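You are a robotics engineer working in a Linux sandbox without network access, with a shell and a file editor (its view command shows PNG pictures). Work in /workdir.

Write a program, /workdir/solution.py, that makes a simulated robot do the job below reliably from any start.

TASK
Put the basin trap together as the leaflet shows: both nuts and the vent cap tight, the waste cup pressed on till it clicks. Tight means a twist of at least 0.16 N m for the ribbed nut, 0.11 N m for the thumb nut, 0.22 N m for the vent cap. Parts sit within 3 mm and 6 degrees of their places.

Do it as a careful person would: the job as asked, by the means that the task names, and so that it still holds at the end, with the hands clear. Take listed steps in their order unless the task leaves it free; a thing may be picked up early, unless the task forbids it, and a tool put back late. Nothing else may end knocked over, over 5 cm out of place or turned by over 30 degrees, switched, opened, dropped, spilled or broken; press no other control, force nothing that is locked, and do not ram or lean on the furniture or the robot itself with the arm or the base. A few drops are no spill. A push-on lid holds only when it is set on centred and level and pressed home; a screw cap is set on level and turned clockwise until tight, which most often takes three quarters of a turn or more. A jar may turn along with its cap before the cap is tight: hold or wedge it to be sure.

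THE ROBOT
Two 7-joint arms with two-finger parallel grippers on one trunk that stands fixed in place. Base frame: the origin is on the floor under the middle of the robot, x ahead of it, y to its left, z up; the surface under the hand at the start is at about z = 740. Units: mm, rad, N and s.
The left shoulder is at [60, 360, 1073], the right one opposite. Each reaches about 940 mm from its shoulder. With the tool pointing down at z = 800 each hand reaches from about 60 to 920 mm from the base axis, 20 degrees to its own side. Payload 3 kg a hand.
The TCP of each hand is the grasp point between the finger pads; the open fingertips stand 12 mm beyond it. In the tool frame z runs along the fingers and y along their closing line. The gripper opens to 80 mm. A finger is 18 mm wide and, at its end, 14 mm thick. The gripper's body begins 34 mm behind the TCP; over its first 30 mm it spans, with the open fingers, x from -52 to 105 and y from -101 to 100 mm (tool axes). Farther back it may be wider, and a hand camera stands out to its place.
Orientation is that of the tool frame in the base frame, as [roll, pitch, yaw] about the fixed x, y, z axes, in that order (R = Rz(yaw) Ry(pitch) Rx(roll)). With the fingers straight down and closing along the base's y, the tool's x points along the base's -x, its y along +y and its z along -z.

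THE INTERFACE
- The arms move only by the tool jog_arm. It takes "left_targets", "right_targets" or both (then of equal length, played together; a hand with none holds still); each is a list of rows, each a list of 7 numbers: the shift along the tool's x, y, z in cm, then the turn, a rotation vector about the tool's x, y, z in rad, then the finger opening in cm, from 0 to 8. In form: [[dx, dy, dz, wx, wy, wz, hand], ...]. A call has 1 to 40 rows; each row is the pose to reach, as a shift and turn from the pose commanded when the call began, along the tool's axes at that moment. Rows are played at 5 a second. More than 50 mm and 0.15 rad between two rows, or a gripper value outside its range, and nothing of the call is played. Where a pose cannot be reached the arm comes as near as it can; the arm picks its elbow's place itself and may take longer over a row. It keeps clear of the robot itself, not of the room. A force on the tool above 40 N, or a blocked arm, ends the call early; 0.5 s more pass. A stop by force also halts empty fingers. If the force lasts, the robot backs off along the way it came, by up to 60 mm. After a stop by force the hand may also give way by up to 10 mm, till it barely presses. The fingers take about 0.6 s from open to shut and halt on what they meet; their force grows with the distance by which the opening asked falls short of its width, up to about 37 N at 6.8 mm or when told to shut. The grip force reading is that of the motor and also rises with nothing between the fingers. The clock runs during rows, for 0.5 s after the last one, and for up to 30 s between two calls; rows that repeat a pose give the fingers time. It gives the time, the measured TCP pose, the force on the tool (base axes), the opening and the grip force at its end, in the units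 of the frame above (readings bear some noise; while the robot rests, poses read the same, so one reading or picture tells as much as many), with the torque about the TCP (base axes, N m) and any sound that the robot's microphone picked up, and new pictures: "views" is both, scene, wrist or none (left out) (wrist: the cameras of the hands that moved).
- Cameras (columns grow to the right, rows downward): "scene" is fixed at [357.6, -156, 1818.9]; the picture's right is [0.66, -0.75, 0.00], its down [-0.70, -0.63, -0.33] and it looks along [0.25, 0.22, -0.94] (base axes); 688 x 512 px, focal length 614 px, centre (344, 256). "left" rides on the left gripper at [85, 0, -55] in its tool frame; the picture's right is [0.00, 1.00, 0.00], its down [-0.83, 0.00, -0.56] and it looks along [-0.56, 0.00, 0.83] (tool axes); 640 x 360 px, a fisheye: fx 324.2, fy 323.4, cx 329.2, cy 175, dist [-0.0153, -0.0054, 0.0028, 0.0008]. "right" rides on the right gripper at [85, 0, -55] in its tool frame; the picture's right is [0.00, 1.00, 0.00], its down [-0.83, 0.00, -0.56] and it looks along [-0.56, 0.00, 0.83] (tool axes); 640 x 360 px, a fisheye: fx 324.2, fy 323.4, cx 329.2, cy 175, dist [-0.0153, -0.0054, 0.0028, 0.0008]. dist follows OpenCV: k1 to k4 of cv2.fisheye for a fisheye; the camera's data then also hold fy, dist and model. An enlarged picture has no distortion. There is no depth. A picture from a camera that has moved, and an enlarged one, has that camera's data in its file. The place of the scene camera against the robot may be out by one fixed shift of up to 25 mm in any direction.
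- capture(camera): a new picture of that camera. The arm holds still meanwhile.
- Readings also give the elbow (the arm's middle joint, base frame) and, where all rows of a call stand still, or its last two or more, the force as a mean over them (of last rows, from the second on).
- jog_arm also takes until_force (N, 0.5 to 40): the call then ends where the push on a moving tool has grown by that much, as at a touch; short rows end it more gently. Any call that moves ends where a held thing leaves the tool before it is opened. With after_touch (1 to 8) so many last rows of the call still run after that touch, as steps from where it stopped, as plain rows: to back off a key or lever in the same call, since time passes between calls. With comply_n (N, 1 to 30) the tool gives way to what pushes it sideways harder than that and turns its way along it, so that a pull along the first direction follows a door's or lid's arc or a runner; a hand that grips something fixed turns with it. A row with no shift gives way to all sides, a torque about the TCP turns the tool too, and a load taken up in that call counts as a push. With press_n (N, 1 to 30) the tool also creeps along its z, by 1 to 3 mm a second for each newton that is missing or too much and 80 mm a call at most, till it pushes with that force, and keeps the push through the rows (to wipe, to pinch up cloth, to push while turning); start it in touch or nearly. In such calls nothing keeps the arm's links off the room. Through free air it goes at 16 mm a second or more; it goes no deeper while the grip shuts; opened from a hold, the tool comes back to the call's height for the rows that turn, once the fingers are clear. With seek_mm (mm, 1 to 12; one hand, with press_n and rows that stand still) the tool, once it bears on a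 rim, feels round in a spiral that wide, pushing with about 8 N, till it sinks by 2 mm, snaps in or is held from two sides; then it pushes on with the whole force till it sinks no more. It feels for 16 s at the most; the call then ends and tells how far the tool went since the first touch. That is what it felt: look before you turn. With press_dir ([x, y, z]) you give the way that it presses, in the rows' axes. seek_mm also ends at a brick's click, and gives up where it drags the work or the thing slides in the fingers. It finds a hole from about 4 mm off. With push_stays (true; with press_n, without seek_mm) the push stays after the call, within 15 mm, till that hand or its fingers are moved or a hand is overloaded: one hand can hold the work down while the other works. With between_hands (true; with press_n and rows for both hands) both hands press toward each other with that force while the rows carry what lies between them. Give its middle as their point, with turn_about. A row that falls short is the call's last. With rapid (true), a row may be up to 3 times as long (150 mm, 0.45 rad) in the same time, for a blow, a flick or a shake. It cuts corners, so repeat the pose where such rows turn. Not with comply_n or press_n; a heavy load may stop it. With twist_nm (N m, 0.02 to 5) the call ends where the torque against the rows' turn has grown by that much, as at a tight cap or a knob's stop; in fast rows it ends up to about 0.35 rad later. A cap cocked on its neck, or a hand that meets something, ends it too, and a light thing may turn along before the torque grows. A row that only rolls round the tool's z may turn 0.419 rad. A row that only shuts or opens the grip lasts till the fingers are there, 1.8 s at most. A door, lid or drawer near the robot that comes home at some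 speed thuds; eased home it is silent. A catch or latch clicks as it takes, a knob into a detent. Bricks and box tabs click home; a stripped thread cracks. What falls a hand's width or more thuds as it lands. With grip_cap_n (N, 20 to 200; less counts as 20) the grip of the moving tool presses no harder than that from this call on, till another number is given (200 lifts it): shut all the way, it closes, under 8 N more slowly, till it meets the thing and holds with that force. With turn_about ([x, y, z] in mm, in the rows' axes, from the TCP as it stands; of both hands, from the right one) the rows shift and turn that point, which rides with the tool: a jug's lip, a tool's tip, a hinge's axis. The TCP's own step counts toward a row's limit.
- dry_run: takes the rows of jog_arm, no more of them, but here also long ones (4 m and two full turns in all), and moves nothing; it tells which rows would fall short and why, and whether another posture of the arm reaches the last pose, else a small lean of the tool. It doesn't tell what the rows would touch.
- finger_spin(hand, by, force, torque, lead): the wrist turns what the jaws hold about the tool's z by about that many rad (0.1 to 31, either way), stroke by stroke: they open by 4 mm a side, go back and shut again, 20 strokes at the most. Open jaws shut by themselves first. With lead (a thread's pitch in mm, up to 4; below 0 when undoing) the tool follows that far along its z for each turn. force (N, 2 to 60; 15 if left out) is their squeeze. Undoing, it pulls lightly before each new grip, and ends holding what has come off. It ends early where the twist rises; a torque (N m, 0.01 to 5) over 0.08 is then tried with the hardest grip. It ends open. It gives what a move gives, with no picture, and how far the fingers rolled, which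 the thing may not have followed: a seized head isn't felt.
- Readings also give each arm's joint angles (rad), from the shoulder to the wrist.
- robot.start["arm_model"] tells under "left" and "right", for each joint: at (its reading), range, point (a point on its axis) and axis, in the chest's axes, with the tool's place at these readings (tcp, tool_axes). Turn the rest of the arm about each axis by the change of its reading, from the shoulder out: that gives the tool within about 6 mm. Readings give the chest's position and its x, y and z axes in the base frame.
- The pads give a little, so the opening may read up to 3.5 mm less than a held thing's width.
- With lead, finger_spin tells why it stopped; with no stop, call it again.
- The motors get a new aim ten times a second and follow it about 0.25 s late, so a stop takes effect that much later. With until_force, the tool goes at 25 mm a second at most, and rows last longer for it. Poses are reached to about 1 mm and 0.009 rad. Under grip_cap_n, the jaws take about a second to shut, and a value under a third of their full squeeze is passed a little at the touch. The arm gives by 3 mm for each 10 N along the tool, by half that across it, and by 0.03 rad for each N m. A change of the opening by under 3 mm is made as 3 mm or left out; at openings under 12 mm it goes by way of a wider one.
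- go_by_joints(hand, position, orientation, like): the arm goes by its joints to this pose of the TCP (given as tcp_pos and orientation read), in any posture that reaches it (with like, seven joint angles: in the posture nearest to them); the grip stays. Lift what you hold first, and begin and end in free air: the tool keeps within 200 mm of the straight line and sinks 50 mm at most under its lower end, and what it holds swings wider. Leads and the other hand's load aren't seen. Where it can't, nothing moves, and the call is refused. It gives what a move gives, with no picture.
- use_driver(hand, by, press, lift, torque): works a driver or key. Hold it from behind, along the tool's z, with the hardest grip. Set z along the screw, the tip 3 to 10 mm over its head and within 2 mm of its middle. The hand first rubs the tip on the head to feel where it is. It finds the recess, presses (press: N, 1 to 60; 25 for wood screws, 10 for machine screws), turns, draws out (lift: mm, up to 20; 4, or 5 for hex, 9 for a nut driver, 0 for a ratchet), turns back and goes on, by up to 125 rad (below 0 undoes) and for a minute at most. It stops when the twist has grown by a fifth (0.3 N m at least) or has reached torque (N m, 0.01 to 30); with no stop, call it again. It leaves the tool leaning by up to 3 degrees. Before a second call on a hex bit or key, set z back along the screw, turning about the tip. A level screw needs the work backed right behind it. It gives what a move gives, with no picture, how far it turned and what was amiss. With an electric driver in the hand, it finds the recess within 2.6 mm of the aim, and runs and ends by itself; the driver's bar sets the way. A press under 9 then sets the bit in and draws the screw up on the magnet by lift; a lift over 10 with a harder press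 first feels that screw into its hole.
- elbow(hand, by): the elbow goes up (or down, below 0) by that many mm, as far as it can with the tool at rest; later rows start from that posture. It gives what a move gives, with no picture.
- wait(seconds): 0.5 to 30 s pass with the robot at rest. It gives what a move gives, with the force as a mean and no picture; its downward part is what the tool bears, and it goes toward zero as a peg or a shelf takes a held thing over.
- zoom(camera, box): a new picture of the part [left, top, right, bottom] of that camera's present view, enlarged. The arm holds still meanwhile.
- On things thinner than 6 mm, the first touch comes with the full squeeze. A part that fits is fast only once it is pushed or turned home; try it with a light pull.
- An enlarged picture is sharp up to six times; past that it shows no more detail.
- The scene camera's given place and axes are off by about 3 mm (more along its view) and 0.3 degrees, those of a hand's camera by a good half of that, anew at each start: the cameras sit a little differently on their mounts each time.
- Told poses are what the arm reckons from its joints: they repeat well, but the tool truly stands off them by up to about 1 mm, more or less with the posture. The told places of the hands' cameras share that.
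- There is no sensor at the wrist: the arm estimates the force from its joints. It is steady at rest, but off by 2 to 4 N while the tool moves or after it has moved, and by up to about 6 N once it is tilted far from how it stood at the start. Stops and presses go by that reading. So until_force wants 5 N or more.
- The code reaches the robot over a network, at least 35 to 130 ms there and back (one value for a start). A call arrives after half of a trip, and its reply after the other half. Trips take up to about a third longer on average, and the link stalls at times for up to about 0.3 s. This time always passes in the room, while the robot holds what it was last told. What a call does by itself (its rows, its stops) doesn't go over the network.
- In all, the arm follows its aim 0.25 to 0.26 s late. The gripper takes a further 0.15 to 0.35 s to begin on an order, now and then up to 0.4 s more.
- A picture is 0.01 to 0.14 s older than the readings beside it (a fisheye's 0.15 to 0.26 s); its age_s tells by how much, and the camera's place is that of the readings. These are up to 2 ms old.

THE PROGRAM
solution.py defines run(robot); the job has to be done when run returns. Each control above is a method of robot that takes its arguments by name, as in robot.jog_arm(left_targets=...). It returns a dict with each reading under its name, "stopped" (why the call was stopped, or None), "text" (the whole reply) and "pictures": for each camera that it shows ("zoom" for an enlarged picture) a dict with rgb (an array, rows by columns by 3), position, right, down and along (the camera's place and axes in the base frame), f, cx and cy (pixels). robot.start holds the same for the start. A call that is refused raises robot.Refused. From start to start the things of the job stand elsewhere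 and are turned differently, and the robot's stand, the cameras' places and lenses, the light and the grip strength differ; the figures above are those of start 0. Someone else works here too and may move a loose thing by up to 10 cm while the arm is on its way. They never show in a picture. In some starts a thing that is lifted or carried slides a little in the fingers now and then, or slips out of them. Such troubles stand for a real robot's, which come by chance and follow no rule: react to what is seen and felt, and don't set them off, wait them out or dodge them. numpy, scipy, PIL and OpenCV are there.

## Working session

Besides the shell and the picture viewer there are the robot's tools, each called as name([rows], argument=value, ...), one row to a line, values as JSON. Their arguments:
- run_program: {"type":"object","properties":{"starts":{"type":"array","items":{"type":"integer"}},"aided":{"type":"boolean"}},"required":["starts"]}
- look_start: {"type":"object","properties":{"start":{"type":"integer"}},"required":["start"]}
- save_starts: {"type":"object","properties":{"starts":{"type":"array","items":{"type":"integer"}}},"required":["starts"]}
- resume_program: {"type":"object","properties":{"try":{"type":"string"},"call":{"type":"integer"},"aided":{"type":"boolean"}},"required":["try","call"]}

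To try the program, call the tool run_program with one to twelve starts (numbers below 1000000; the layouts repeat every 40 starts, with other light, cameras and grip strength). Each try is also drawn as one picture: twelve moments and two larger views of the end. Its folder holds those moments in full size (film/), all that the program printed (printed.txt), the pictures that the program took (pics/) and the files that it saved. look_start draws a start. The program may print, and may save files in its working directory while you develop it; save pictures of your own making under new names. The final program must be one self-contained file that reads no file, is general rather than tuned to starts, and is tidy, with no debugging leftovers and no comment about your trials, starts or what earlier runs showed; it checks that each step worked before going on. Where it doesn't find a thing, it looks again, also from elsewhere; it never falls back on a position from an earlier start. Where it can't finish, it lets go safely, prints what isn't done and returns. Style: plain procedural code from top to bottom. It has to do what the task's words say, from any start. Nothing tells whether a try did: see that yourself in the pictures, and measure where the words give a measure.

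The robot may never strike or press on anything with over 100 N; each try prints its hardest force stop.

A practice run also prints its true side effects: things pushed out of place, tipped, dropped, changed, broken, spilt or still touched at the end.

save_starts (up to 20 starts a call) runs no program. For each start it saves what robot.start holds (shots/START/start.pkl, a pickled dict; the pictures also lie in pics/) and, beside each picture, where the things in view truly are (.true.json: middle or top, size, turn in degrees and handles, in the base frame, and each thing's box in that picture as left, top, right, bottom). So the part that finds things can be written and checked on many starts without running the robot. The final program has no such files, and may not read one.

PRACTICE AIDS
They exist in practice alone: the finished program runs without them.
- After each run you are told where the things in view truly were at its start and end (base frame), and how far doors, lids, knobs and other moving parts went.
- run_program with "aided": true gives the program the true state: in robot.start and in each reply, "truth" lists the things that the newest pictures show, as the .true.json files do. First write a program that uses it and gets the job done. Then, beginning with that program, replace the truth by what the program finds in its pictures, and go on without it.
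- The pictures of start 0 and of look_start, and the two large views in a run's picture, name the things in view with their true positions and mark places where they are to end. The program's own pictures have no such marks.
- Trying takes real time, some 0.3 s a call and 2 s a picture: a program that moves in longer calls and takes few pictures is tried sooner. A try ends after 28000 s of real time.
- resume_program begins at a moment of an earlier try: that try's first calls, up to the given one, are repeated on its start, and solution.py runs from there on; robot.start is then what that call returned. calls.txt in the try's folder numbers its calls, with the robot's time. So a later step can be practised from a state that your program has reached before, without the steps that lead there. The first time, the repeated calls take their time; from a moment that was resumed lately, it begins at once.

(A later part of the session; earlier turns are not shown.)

View /workdir/pics/s.png

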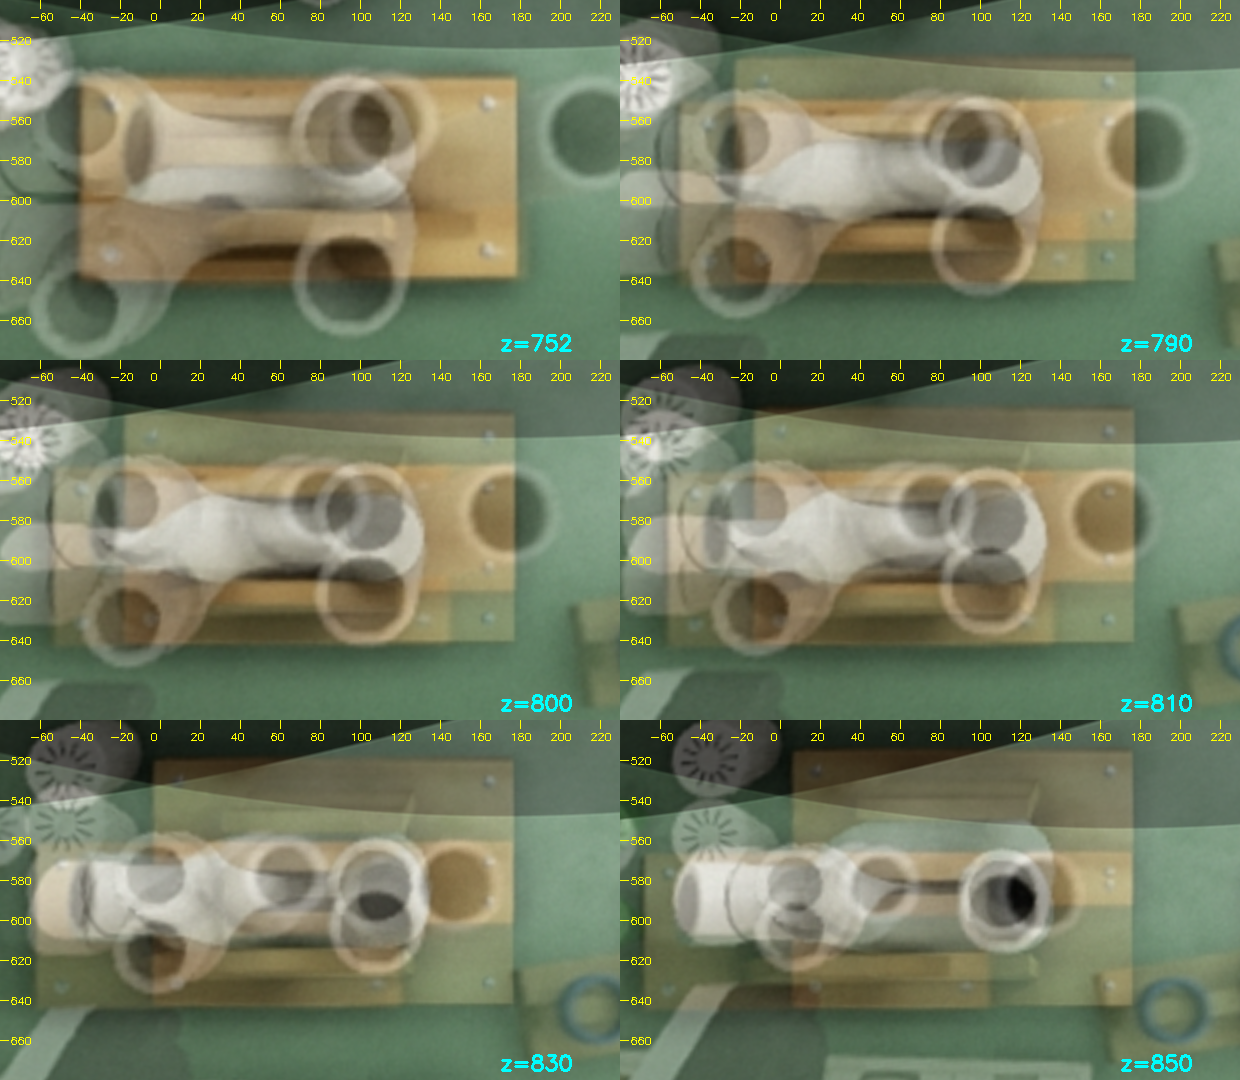

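```bash
cd /workdir; ls -la . src dev data
```

```text
.:
total 76
drwxr-xr-x 10 agent agent  4096 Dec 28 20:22 .
drwxr-xr-x 22 root  root   4096 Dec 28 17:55 ..
drwxr-xr-x  2 agent agent  4096 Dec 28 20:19 __pycache__
drwxr-xr-x  2 agent agent  4096 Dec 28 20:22 data
drwxr-xr-x  2 agent agent  4096 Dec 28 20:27 dev
drwxr-xr-x  2 agent agent  4096 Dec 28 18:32 pics
drwxr-xr-x 41 agent agent  4096 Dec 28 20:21 runs
drwxr-xr-x 22 agent agent  4096 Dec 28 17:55 shots
-rw-r--r--  1 agent agent 24961 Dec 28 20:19 solution.py
drwxr-xr-x  2 agent agent  4096 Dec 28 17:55 src
drwxr-xr-x  3 agent agent  4096 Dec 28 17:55 start0

data:
total 50300
drwxr-xr-x  2 agent agent    4096 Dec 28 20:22 .
drwxr-xr-x 10 agent agent    4096 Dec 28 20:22 ..
-rw-r--r--  1 agent agent 2621999 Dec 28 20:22 survey_0.pkl
-rw-r--r--  1 agent agent 2244023 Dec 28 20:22 survey_1.pkl
-rw-r--r--  1 agent agent 2708735 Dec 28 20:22 survey_10.pkl
-rw-r--r--  1 agent agent 2714367 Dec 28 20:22 survey_11.pkl
-rw-r--r--  1 agent agent 2391353 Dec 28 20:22 survey_12.pkl
-rw-r--r--  1 agent agent 2789425 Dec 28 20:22 survey_13.pkl
-rw-r--r--  1 agent agent 2592039 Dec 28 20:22 survey_14.pkl
-rw-r--r--  1 agent agent 2538674 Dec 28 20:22 survey_15.pkl
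-rw-r--r--  1 agent agent 2824205 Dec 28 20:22 survey_16.pkl
-rw-r--r--  1 agent agent 2603852 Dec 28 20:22 survey_17.pkl
-rw-r--r--  1 agent agent 2383833 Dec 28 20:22 survey_18.pkl
-rw-r--r--  1 agent agent 2542876 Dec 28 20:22 survey_19.pkl
-rw-r--r--  1 agent agent 2288868 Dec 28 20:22 survey_2.pkl
-rw-r--r--  1 agent agent 2744922 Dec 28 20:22 survey_3.pkl
-rw-r--r--  1 agent agent 2715425 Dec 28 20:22 survey_4.pkl
-rw-r--r--  1 agent agent 2523403 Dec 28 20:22 survey_5.pkl
-rw-r--r--  1 agent agent 2612139 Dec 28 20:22 survey_6.pkl
-rw-r--r--  1 agent agent 2487004 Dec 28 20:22 survey_7.pkl
-rw-r--r--  1 agent agent 2513348 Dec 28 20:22 survey_8.pkl
-rw-r--r--  1 agent agent 2622210 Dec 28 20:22 survey_9.pkl

dev:
total 56
drwxr-xr-x  2 agent agent 4096 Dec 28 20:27 .
drwxr-xr-x 10 agent agent 4096 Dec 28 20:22 ..
-rw-r--r--  1 agent agent 2010 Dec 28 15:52 base0.py
-rw-r--r--  1 agent agent 6390 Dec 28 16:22 cal.py
-rw-r--r--  1 agent agent 1333 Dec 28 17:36 dbg.py
-rw-r--r--  1 agent agent 5466 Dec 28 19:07 exp.py
-rwxr-xr-x  1 agent agent  184 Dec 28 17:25 mk.sh
-rw-r--r--  1 agent agent  563 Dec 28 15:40 sheet.py
-rw-r--r--  1 agent agent 1689 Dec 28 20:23 t_col.py
-rw-r--r--  1 agent agent 1048 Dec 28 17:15 t_fit.py
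-rw-r--r--  1 agent agent 1157 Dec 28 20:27 t_ortho.py
-rw-r--r--  1 agent agent 1437 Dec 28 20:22 util.py

src:
total 36
drwxr-xr-x  2 agent agent 4096 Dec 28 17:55 .
drwxr-xr-x 10 agent agent 4096 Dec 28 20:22 ..
-rw-r--r--  1 agent agent 4203 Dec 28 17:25 10_shapes.py
-rw-r--r--  1 agent agent 8226 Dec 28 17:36 20_fit.py
-rw-r--r--  1 agent agent 5101 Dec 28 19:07 30_motion.py
```

```bash
cd /workdir; cat src/10_shapes.py src/20_fit.py src/30_motion.py
```

```text
"""Puts the basin trap together as the leaflet shows. Units: mm, rad, N."""
import cv2
import numpy as np
from scipy.optimize import least_squares
from scipy.spatial.transform import Rotation

UP = np.array([0.0, 0.0, 1.0])
TABLE = 740.0


# ---------------------------------------------------------------- the parts

def ring_profile(inner, outer, height, inner_bevel, outer_bevel):
    a, b = inner_bevel, outer_bevel
    return [(inner + a, 0), (outer - b, 0), (outer, b), (outer, height - b), (outer - b, height),
            (inner + a, height), (inner, height - a), (inner, a)]


# Every part is round. Its half section is a list of (radius, height over its foot).
# The two necks of the trap body count their heights from their rims.
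PROFILE = {
    'pipe': [(13.35, 0), (15, 0), (15.95, 1), (15.95, 84), (15, 85), (13.35, 85)],
    'washer': ring_profile(16.5, 20.65, 8, 1.0, 0.8),
    'nut': [(22, 0), (25.9, 0), (25.9, 23.8), (24.7, 25), (16.75, 25), (16.75, 23.2), (22, 23.2)],
    'ring': ring_profile(18.55, 23.4, 5, 1.3, 1.3),
    'seat': [(8.45, 0), (10.8, 0), (12, 1.2), (12, 14.3), (16, 14.3), (16, 22), (15, 23), (9.65, 23), (8.45, 21.8)],
    'float': [(0, 0), (7.1, 0), (8, 0.9), (8, 15), (7.1, 15.9), (6, 15.9), (6, 31.8), (5.15, 32.7), (0, 32.7)],
    'cap': [(18.5, 0), (23, 0), (23, 39.5), (21.7, 40.8), (0, 40.8), (0, 38), (18.5, 38)],
    'cup': [(16.5, 0), (20.4, 0), (20.4, 35.8), (28.3, 35.8), (28.3, 39.2), (20.4, 39.2), (20.4, 43.3), (19.4, 44.3),
            (17.35, 44.3), (17.35, 26), (4.5, 26), (4.5, 42.7), (3, 42.7), (3, 66.5), (2, 67.5), (0, 67.5), (0, 22),
            (16.5, 22)],
    'gasket': ring_profile(20.9, 28.3, 6, 1.0, 0.4),
    'strainer': [(3.6, 0), (28.3, 0), (28.3, 2), (27.3, 3), (8, 3), (8, 11), (3.6, 11)],
    'thumb': ring_profile(3.35, 12.5, 12.4, 0.35, 1.0),
    'cover': [(13, 0), (16, 0), (16, 11), (26.9, 11), (26.9, 16), (18, 18.8), (9, 20.4), (0, 21), (0, 12), (13, 12)],
    'inlet': [(16.4, -40), (20.85, -40), (20.85, -1), (19.85, 0), (17.9, 0), (16.4, -1.5)],
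    'vent': [(12.5, -45), (20.85, -45), (20.85, -22), (23.35, -22), (23.35, -18), (17.95, -18), (17.95, -1.2),
             (16.75, 0), (13.7, 0), (12.5, -1.2)],
}
RADIUS = {name: max(r for r, z in section) for name, section in PROFILE.items()}
HEIGHT = {name: max(z for r, z in section) for name, section in PROFILE.items()}


# ---------------------------------------------------------------- geometry

def unit(v):
    return v / np.maximum(np.linalg.norm(v, axis=-1, keepdims=True), 1e-9)


def turn(vector):
    return Rotation.from_rotvec(vector).as_matrix()


def angle_between(a, b):
    return float(np.arccos(np.clip(a @ b, -1, 1)))


def swing(a, b):
    """The shortest turn that takes the direction a to b."""
    normal = np.cross(a, b)
    if np.linalg.norm(normal) < 1e-6:
        normal = np.cross(a, [0.6, 0.8, 0.0])
    return turn(unit(normal) * angle_between(a, b))


def circle(radius, height, count):
    a = (np.arange(count) + 0.5) * 2 * np.pi / count
    return np.c_[radius * np.cos(a), radius * np.sin(a), np.full(count, float(height))]


def hull_points(name, foot, axis, above=-99):
    """Points on the rims of a part that stands with its foot and axis as given."""
    local = np.vstack([circle(r, max(z, above), 20) for r, z in PROFILE[name]])
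    return foot + local @ swing(UP, axis).T


def project(picture, points):
    """The pixels at which a picture shows points of the base frame."""
    d = (points - picture['position']) @ np.array([picture['right'], picture['down'], picture['along']]).T
    x, y, z = d[..., 0], d[..., 1], d[..., 2]
    if picture.get('model') == 'fisheye':
        r = np.maximum(np.hypot(x, y), 1e-6)
        t = np.arctan2(r, z)
        scale = t * np.polyval([*picture['dist'][::-1], 1], t * t) / r
    else:
        scale = 1 / np.maximum(z, 1e-3)
    return np.stack([picture['cx'] - 0.5 + picture['f'] * x * scale,
                     picture['cy'] - 0.5 + picture.get('fy', picture['f']) * y * scale], -1)


def paint_hull(mask, picture, points, value=1):
    pixels = np.clip(project(picture, points), -5000, 5000).round().astype(np.int32)
    cv2.fillConvexPoly(mask, cv2.convexHull(pixels), value)


# ---------------------------------------------------------------- measuring a part by its edges

def solid_at(name, points):
    """Which points, given in a part's own frame, lie in its material."""
    section = np.zeros((1400, 320), np.uint8)
    cv2.fillPoly(section, [np.round((np.array(PROFILE[name]) + [0, 50]) * 10).astype(np.int32)], 1)
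    section = cv2.erode(section, np.ones((3, 3), np.uint8))
    rows = np.clip((points[..., 2] + 50.05) * 10, 0, 1399).astype(int)
    columns = np.clip((np.hypot(points[..., 0], points[..., 1]) + 0.05) * 10, 0, 319).astype(int)
    return section[rows, columns] > 0


def visible_edges(name, eye, above):
    """Points, tangents and weights of the edges seen from eye, in the part's frame. Outlines weigh 1, creases less."""
    section = np.array(PROFILE[name], float)
    points, tangents, weights = [], [], []
    for i, (r, z) in enumerate(section):
        r_next, z_next = section[(i + 1) % len(section)]
        sides = unit(np.array([section[i] - section[i - 1], [r_next - r, z_next - z]]))
        if r > 1 and sides[0] @ sides[1] < 0.95:
            radial = circle(1, 0, int(24 + 2.5 * r))
            rim = radial * r + UP * z
            facing = [((radial * dz - UP * dr) * (eye - rim)).sum(1) > 0 for dr, dz in sides]
            convex = sides[0, 0] * sides[1, 1] > sides[0, 1] * sides[1, 0]
            keep = facing[0] | facing[1] if convex else facing[0] & facing[1]
            points.append(rim[keep])
            tangents.append(np.cross(UP, radial)[keep])
            weights.append(np.where(facing[0] ^ facing[1], 1.0, 0.4 if convex else 0.15)[keep])
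        if r > 1 and r_next == r and z_next - z > 4 and np.hypot(*eye[:2]) > r + 1:
            heights = np.arange(z + 1, z_next - 0.5, 1.5)
            for sign in (-1, 1):
                a = np.arctan2(eye[1], eye[0]) + sign * np.arccos(r / np.hypot(*eye[:2]))
                points.append([r * np.cos(a), r * np.sin(a), 0] + np.outer(heights, UP))
                tangents.append(np.tile(UP, (len(heights), 1)))
                weights.append(np.full(len(heights), 0.15 if name in ('nut', 'cap', 'thumb', 'inlet', 'vent') else 1.0))
    points, tangents, weights = np.vstack(points), np.vstack(tangents), np.concatenate(weights)
    rays = points[:, None] + unit(eye - points)[:, None] * np.geomspace(0.3, 90, 160)[:, None]
    keep = ~solid_at(name, rays).any(1) & (points[:, 2] >= above)
    return points[keep], tangents[keep], weights[keep]


def edge_maps(smooth):
    """For twelve directions, how clearly each pixel lies on an edge across that direction, from 0 to 1."""
    gx, gy = cv2.Sobel(smooth, -1, 1, 0) / 8, cv2.Sobel(smooth, -1, 0, 1) / 8
    xx, xy, yy = (cv2.GaussianBlur(m.sum(2), (0, 0), 0.8) for m in (gx * gx, gx * gy, gy * gy))
    grain = float(np.median(np.sqrt(xx + yy)))
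    across = [np.sqrt(np.abs(xx * c * c + 2 * xy * c * s + yy * s * s))
              for c, s in ((float(np.cos(a)), float(np.sin(a))) for a in np.arange(12) * np.pi / 12)]
    clear = [np.maximum(across[k] - across[(k + 6) % 12] - 0.6 * grain, 0) for k in range(12)]
    return [m / (m + 1.0 + grain) for m in clear], grain


def spread_maps(maps, width):
    """The edge maps with their edges widened by so many pixels, and how many times smaller they are made."""
    shrink = max(1, int(width / 1.5))
    size = 2 * int(width * 0.6) + 1
    wide = [cv2.dilate(m, np.ones((size, size), np.uint8))[::shrink, ::shrink] for m in maps]
    return np.array([np.pad(cv2.GaussianBlur(m, (0, 0), 0.6 * width / shrink), 1) for m in wide]), shrink


def fit_part(picture, name, foot, axis=UP, sideways=6.0, depth=4.0, tilt=0.0, above=-30, squash=np.eye(3)):
    """Lays a part's edges over those of an enlarged picture, searching so far round the given pose.

    Gives its foot, its axis and the share of its outline that lies on edges of the picture."""
    smooth = cv2.GaussianBlur(np.sqrt(picture['rgb'].astype(np.float32)) * 16, (0, 0), 1.1)
    maps, grain = edge_maps(smooth)
    hidden = np.pad(picture.get('hidden', np.zeros(smooth.shape[:2], np.uint8))[3:-3, 3:-3], 3, constant_values=1)
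    limit = np.array(hidden.shape[::-1]) - 1
    frame = swing(UP, axis)
    top = foot + axis * HEIGHT[name]
    sight = swing(UP, unit(top - picture['position']))
    px_per_mm = picture['f'] / ((top - picture['position']) @ picture['along'])
    span = np.array([sideways, sideways, depth, tilt, tilt])
    lever = max(RADIUS[name], 0.5 * (HEIGHT[name] - max(above, 0)))
    per_mm = np.array([1, 1, np.linalg.norm(top - picture['position']) / lever, 1.5 / lever, 1.5 / lever])

    def poses(x):
        return top + x[:, :3] @ sight.T, frame @ turn(np.c_[x[:, 3:], np.zeros(len(x))])

    def pixels(x, points):
        tops, frames = poses(x)
        return project(picture, tops[:, None] + (points - UP * HEIGHT[name]) @ (frames.transpose(0, 2, 1) @ squash))

    def edges(x):
        tops, frames = poses(x[None])
        eye = (picture['position'] - tops[0]) @ frames[0] + UP * HEIGHT[name]
        points, tangents, weights = visible_edges(name, eye, above)
        at = pixels(x[None], points)[0]
        normals = unit(pixels(x[None], points + 0.1 * tangents)[0] - at)[:, ::-1] * [1, -1]
        u, v = np.clip(at.round(), 0, limit).astype(int).T
        keep = hidden[v, u] == 0
        return points[keep], normals[keep], weights[keep]

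    def scores(x, seen, spread):
        (points, normals, weights), (wide, shrink) = seen, spread
        bins = np.round(np.arctan2(normals[:, 1], normals[:, 0]) * 12 / np.pi).astype(int) % 12
        at = np.clip(pixels(x, points) / shrink + 1.5, 0, np.array(wide.shape[:0:-1]) - 1).astype(int)
        return wide[bins, at[..., 1], at[..., 0]] @ weights / max(weights.sum(), 1)

    def snap(x, seen, reach):
        points, normals, weights = seen
        at = pixels(x[None], points)[0]
        steps = np.arange(-reach - 1.5, reach + 1.6, 0.5)
        line = (at[:, None] + normals[:, None] * steps[:, None]).astype(np.float32)
        along = normals[:, None, ::-1].astype(np.float32) * np.float32([1, -1])
        colours = sum(cv2.remap(smooth, line + k * along, None, cv2.INTER_LINEAR) for k in (-4, -2, 0, 2, 4)) / 5
        slope = np.linalg.norm(colours[:, 4:] - colours[:, :-4], axis=2) / 2
        before, here, after = slope[:, :-2], slope[:, 1:-1], slope[:, 2:]
        peaks = np.where((here >= before) & (here > after), here, 0)
        pick = np.arange(len(at)), (peaks * np.exp(-(steps[3:-3] / reach) ** 2)).argmax(1)
        shift = steps[3:-3][pick[1]] + 0.25 * (after - before)[pick] / np.maximum((2 * here - before - after)[pick], 1e-6)
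        clear = np.clip(peaks[pick] / (0.5 + grain) - 0.7, 0, 1)
        return at + normals * np.where(clear > 0, shift, 0)[:, None], clear

    random = np.random.default_rng(0)
    cloud = random.uniform(-1, 1, (2500, 5)) * span * random.choice([0.3, 1, 1], (2500, 5))
    best = np.zeros(5)
    for blur in (1.6, 0.8, 0.4, 0.2, 0.1):
        if blur > 0.4 and (span / per_mm).max() < 3 * blur:
            continue
        spread = spread_maps(maps, max(blur * px_per_mm, 1.0))
        for _ in range(3):
            seen = edges(best)
            if len(seen[0]) < 15:
                return foot, axis, 0.0
            leaders = cloud[np.argsort(-scores(cloud, seen, spread))[:30]]
            best = leaders[0]
            noise = random.normal(0, 1, (600, 5)) * np.minimum(blur * per_mm, span / 2) * random.choice([0.3, 0.7, 1.5], (600, 1))
            cloud = np.clip(np.vstack([leaders, np.tile(leaders, (20, 1)) + noise]), -1.2 * span, 1.2 * span)
    seen = points, normals, weights = edges(best)
    if len(points) < 15:
        return foot, axis, 0.0
    for reach in (2.5, 2.0, 1.5):
        found, clear = snap(best, seen, reach)

        def misses(y):
            return np.r_[((pixels((y * span)[None], points)[0] - found) * normals).sum(1) * np.sqrt(weights) * clear, y]

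        best = least_squares(misses, best / np.maximum(span, 1e-9), loss='soft_l1', f_scale=0.5).x * span
    tops, frames = poses(best[None])
    share = float(np.average(snap(best, seen, 2.0)[1], weights=weights ** 3))
    return tops[0] - frames[0][:, 2] * HEIGHT[name], frames[0][:, 2], share


# ---------------------------------------------------------------- moving and looking

ARMS = {'left': {'shoulder': np.array([60.0, 360.0, 1073.0])}, 'right': {'shoulder': np.array([60.0, -360.0, 1073.0])}}
WRIST_MIDDLE = 0.785


class Trouble(Exception):
    """A step did not go as it should."""


def note(reply):
    """Keeps the readings of a reply."""
    for hand, arm in ARMS.items():
        if hand + '_tcp_pos' in reply:
            arm['at'] = np.array(reply[hand + '_tcp_pos'], float)
            arm['axes'] = Rotation.from_euler('xyz', reply[hand + '_orientation']).as_matrix()
            arm['width'] = reply[hand + '_width']
            arm['force'] = np.array(reply[hand + '_ft_force'], float)
            arm['joints'] = np.array(reply[hand + '_joint angles'], float)
    return reply


def read_start(robot):
    note(robot.start)
    for hand, arm in ARMS.items():
        lens = {key: value for key, value in robot.start['pictures'][hand].items() if key != 'rgb'}
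        for key in ('right', 'down', 'along'):
            lens[key] = lens[key] @ arm['axes']
        lens['position'] = (lens['position'] - arm['at']) @ arm['axes']
        arm.update(lens=lens, lens_shift=np.zeros(3), opening=80.0, holds=None)


def tool_axes(yaw, lean=0.0):
    """Fingers down. At yaw 0 the camera is on the robot's side; a lean above 0 swings the fingertips away from it."""
    return turn(UP * yaw) @ np.diag([-1.0, 1.0, -1.0]) @ turn([0, -lean, 0])


def bearing(hand, at):
    """The direction in which a point lies from the hand's shoulder."""
    x, y = (at - ARMS[hand]['shoulder'])[:2]
    return np.arctan2(y, x)


def heading(hand, at, axes):
    """The tool's yaw, counted so that it runs on without a jump over the whole range of the wrist."""
    middle = bearing(hand, at) + WRIST_MIDDLE
    return middle + (np.arctan2(-axes[0, 1], axes[1, 1]) - middle + np.pi) % (2 * np.pi) - np.pi


def poses_between(hand, start, end, step):
    """Tool poses along a straight line, so many mm apart at most. The wrist turns the way that is open to it."""
    yaw = heading(hand, *end) - heading(hand, *start)
    tip = Rotation.from_matrix(start[1].T @ turn(-UP * yaw) @ end[1]).as_rotvec()
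    count = int(max(np.linalg.norm(end[0] - start[0]) / step, (abs(yaw) + np.linalg.norm(tip)) / 0.14)) + 1
    return [(start[0] + (end[0] - start[0]) * s, turn(UP * yaw * s) @ start[1] @ turn(tip * s))
            for s in np.arange(1, count + 1) / count]


def rows_for(hand, poses):
    arm = ARMS[hand]
    return [[*map(float, (at - arm['at']) @ arm['axes'] / 10),
             *map(float, Rotation.from_matrix(arm['axes'].T @ axes).as_rotvec()), arm['opening'] / 10] for at, axes in poses]


def move(robot, hand, at=None, axes=None, opening=None, step=30.0, rest=0, **options):
    """Moves the tool in a straight line by so many mm a row, then rests for some rows."""
    arm = ARMS[hand]
    goal = arm['at'] if at is None else at, arm['axes'] if axes is None else axes
    if opening is not None:
        arm['opening'] = float(np.clip(opening, 0, 80))
    poses = poses_between(hand, (arm['at'], arm['axes']), goal, step)
    while True:
        count = 20 if np.trace(arm['axes'].T @ goal[1]) < 2.9 else 34
        batch, poses = poses[:count], poses[count:]
        rows = rows_for(hand, batch + [goal] * (0 if poses else rest))
        reply = note(robot.jog_arm(**{hand + '_targets': rows}, **options))
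        if reply['stopped'] or not poses:
            return reply


def hand_camera(hand):
    """The data of a hand's camera where it is now."""
    arm = ARMS[hand]
    camera = dict(arm['lens'], position=arm['at'] + arm['axes'] @ (arm['lens']['position'] + arm['lens_shift']))
    for key in ('right', 'down', 'along'):
        camera[key] = arm['axes'] @ camera[key]
    return camera


def box_corners(x, y, z):
    return np.array([(a, b, c) for a in x for b in y for c in z], float)


def close_up(robot, hand, points, margin):
    """An enlarged picture of these points with so many mm round them; what the fingers cover is marked as hidden."""
    arm, camera = ARMS[hand], hand_camera(hand)
    pixels = project(camera, points)
    border = margin * camera['f'] / np.linalg.norm(points.mean(0) - camera['position'])
    low, high = np.maximum(pixels.min(0) - border, 0), np.minimum(pixels.max(0) + border, [640, 360])
    if (high - low).min() < 12:
        raise Trouble('the place is out of view')
    picture = dict(robot.zoom(camera=hand, box=[int(v) for v in (*low, *high)])['pictures']['zoom'])
    picture['position'] = picture['position'] + arm['axes'] @ arm['lens_shift']
    picture['hidden'] = np.zeros(picture['rgb'].shape[:2], np.uint8)
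    gap = arm['width'] / 2
    pad = box_corners((-10.5, 10.5), (gap - 1.5, gap + 16), (-12, 12.5))
    shank = np.vstack([box_corners((-11, 11), (gap + 5, gap + 17), [-10]), box_corners((-12, 12), (gap + 14, gap + 29), [-36])])
    for side in (-1, 1):
        for corners in (pad, shank):
            paint_hull(picture['hidden'], picture, arm['at'] + (corners * [1, side, 1]) @ arm['axes'].T)
    return picture
```

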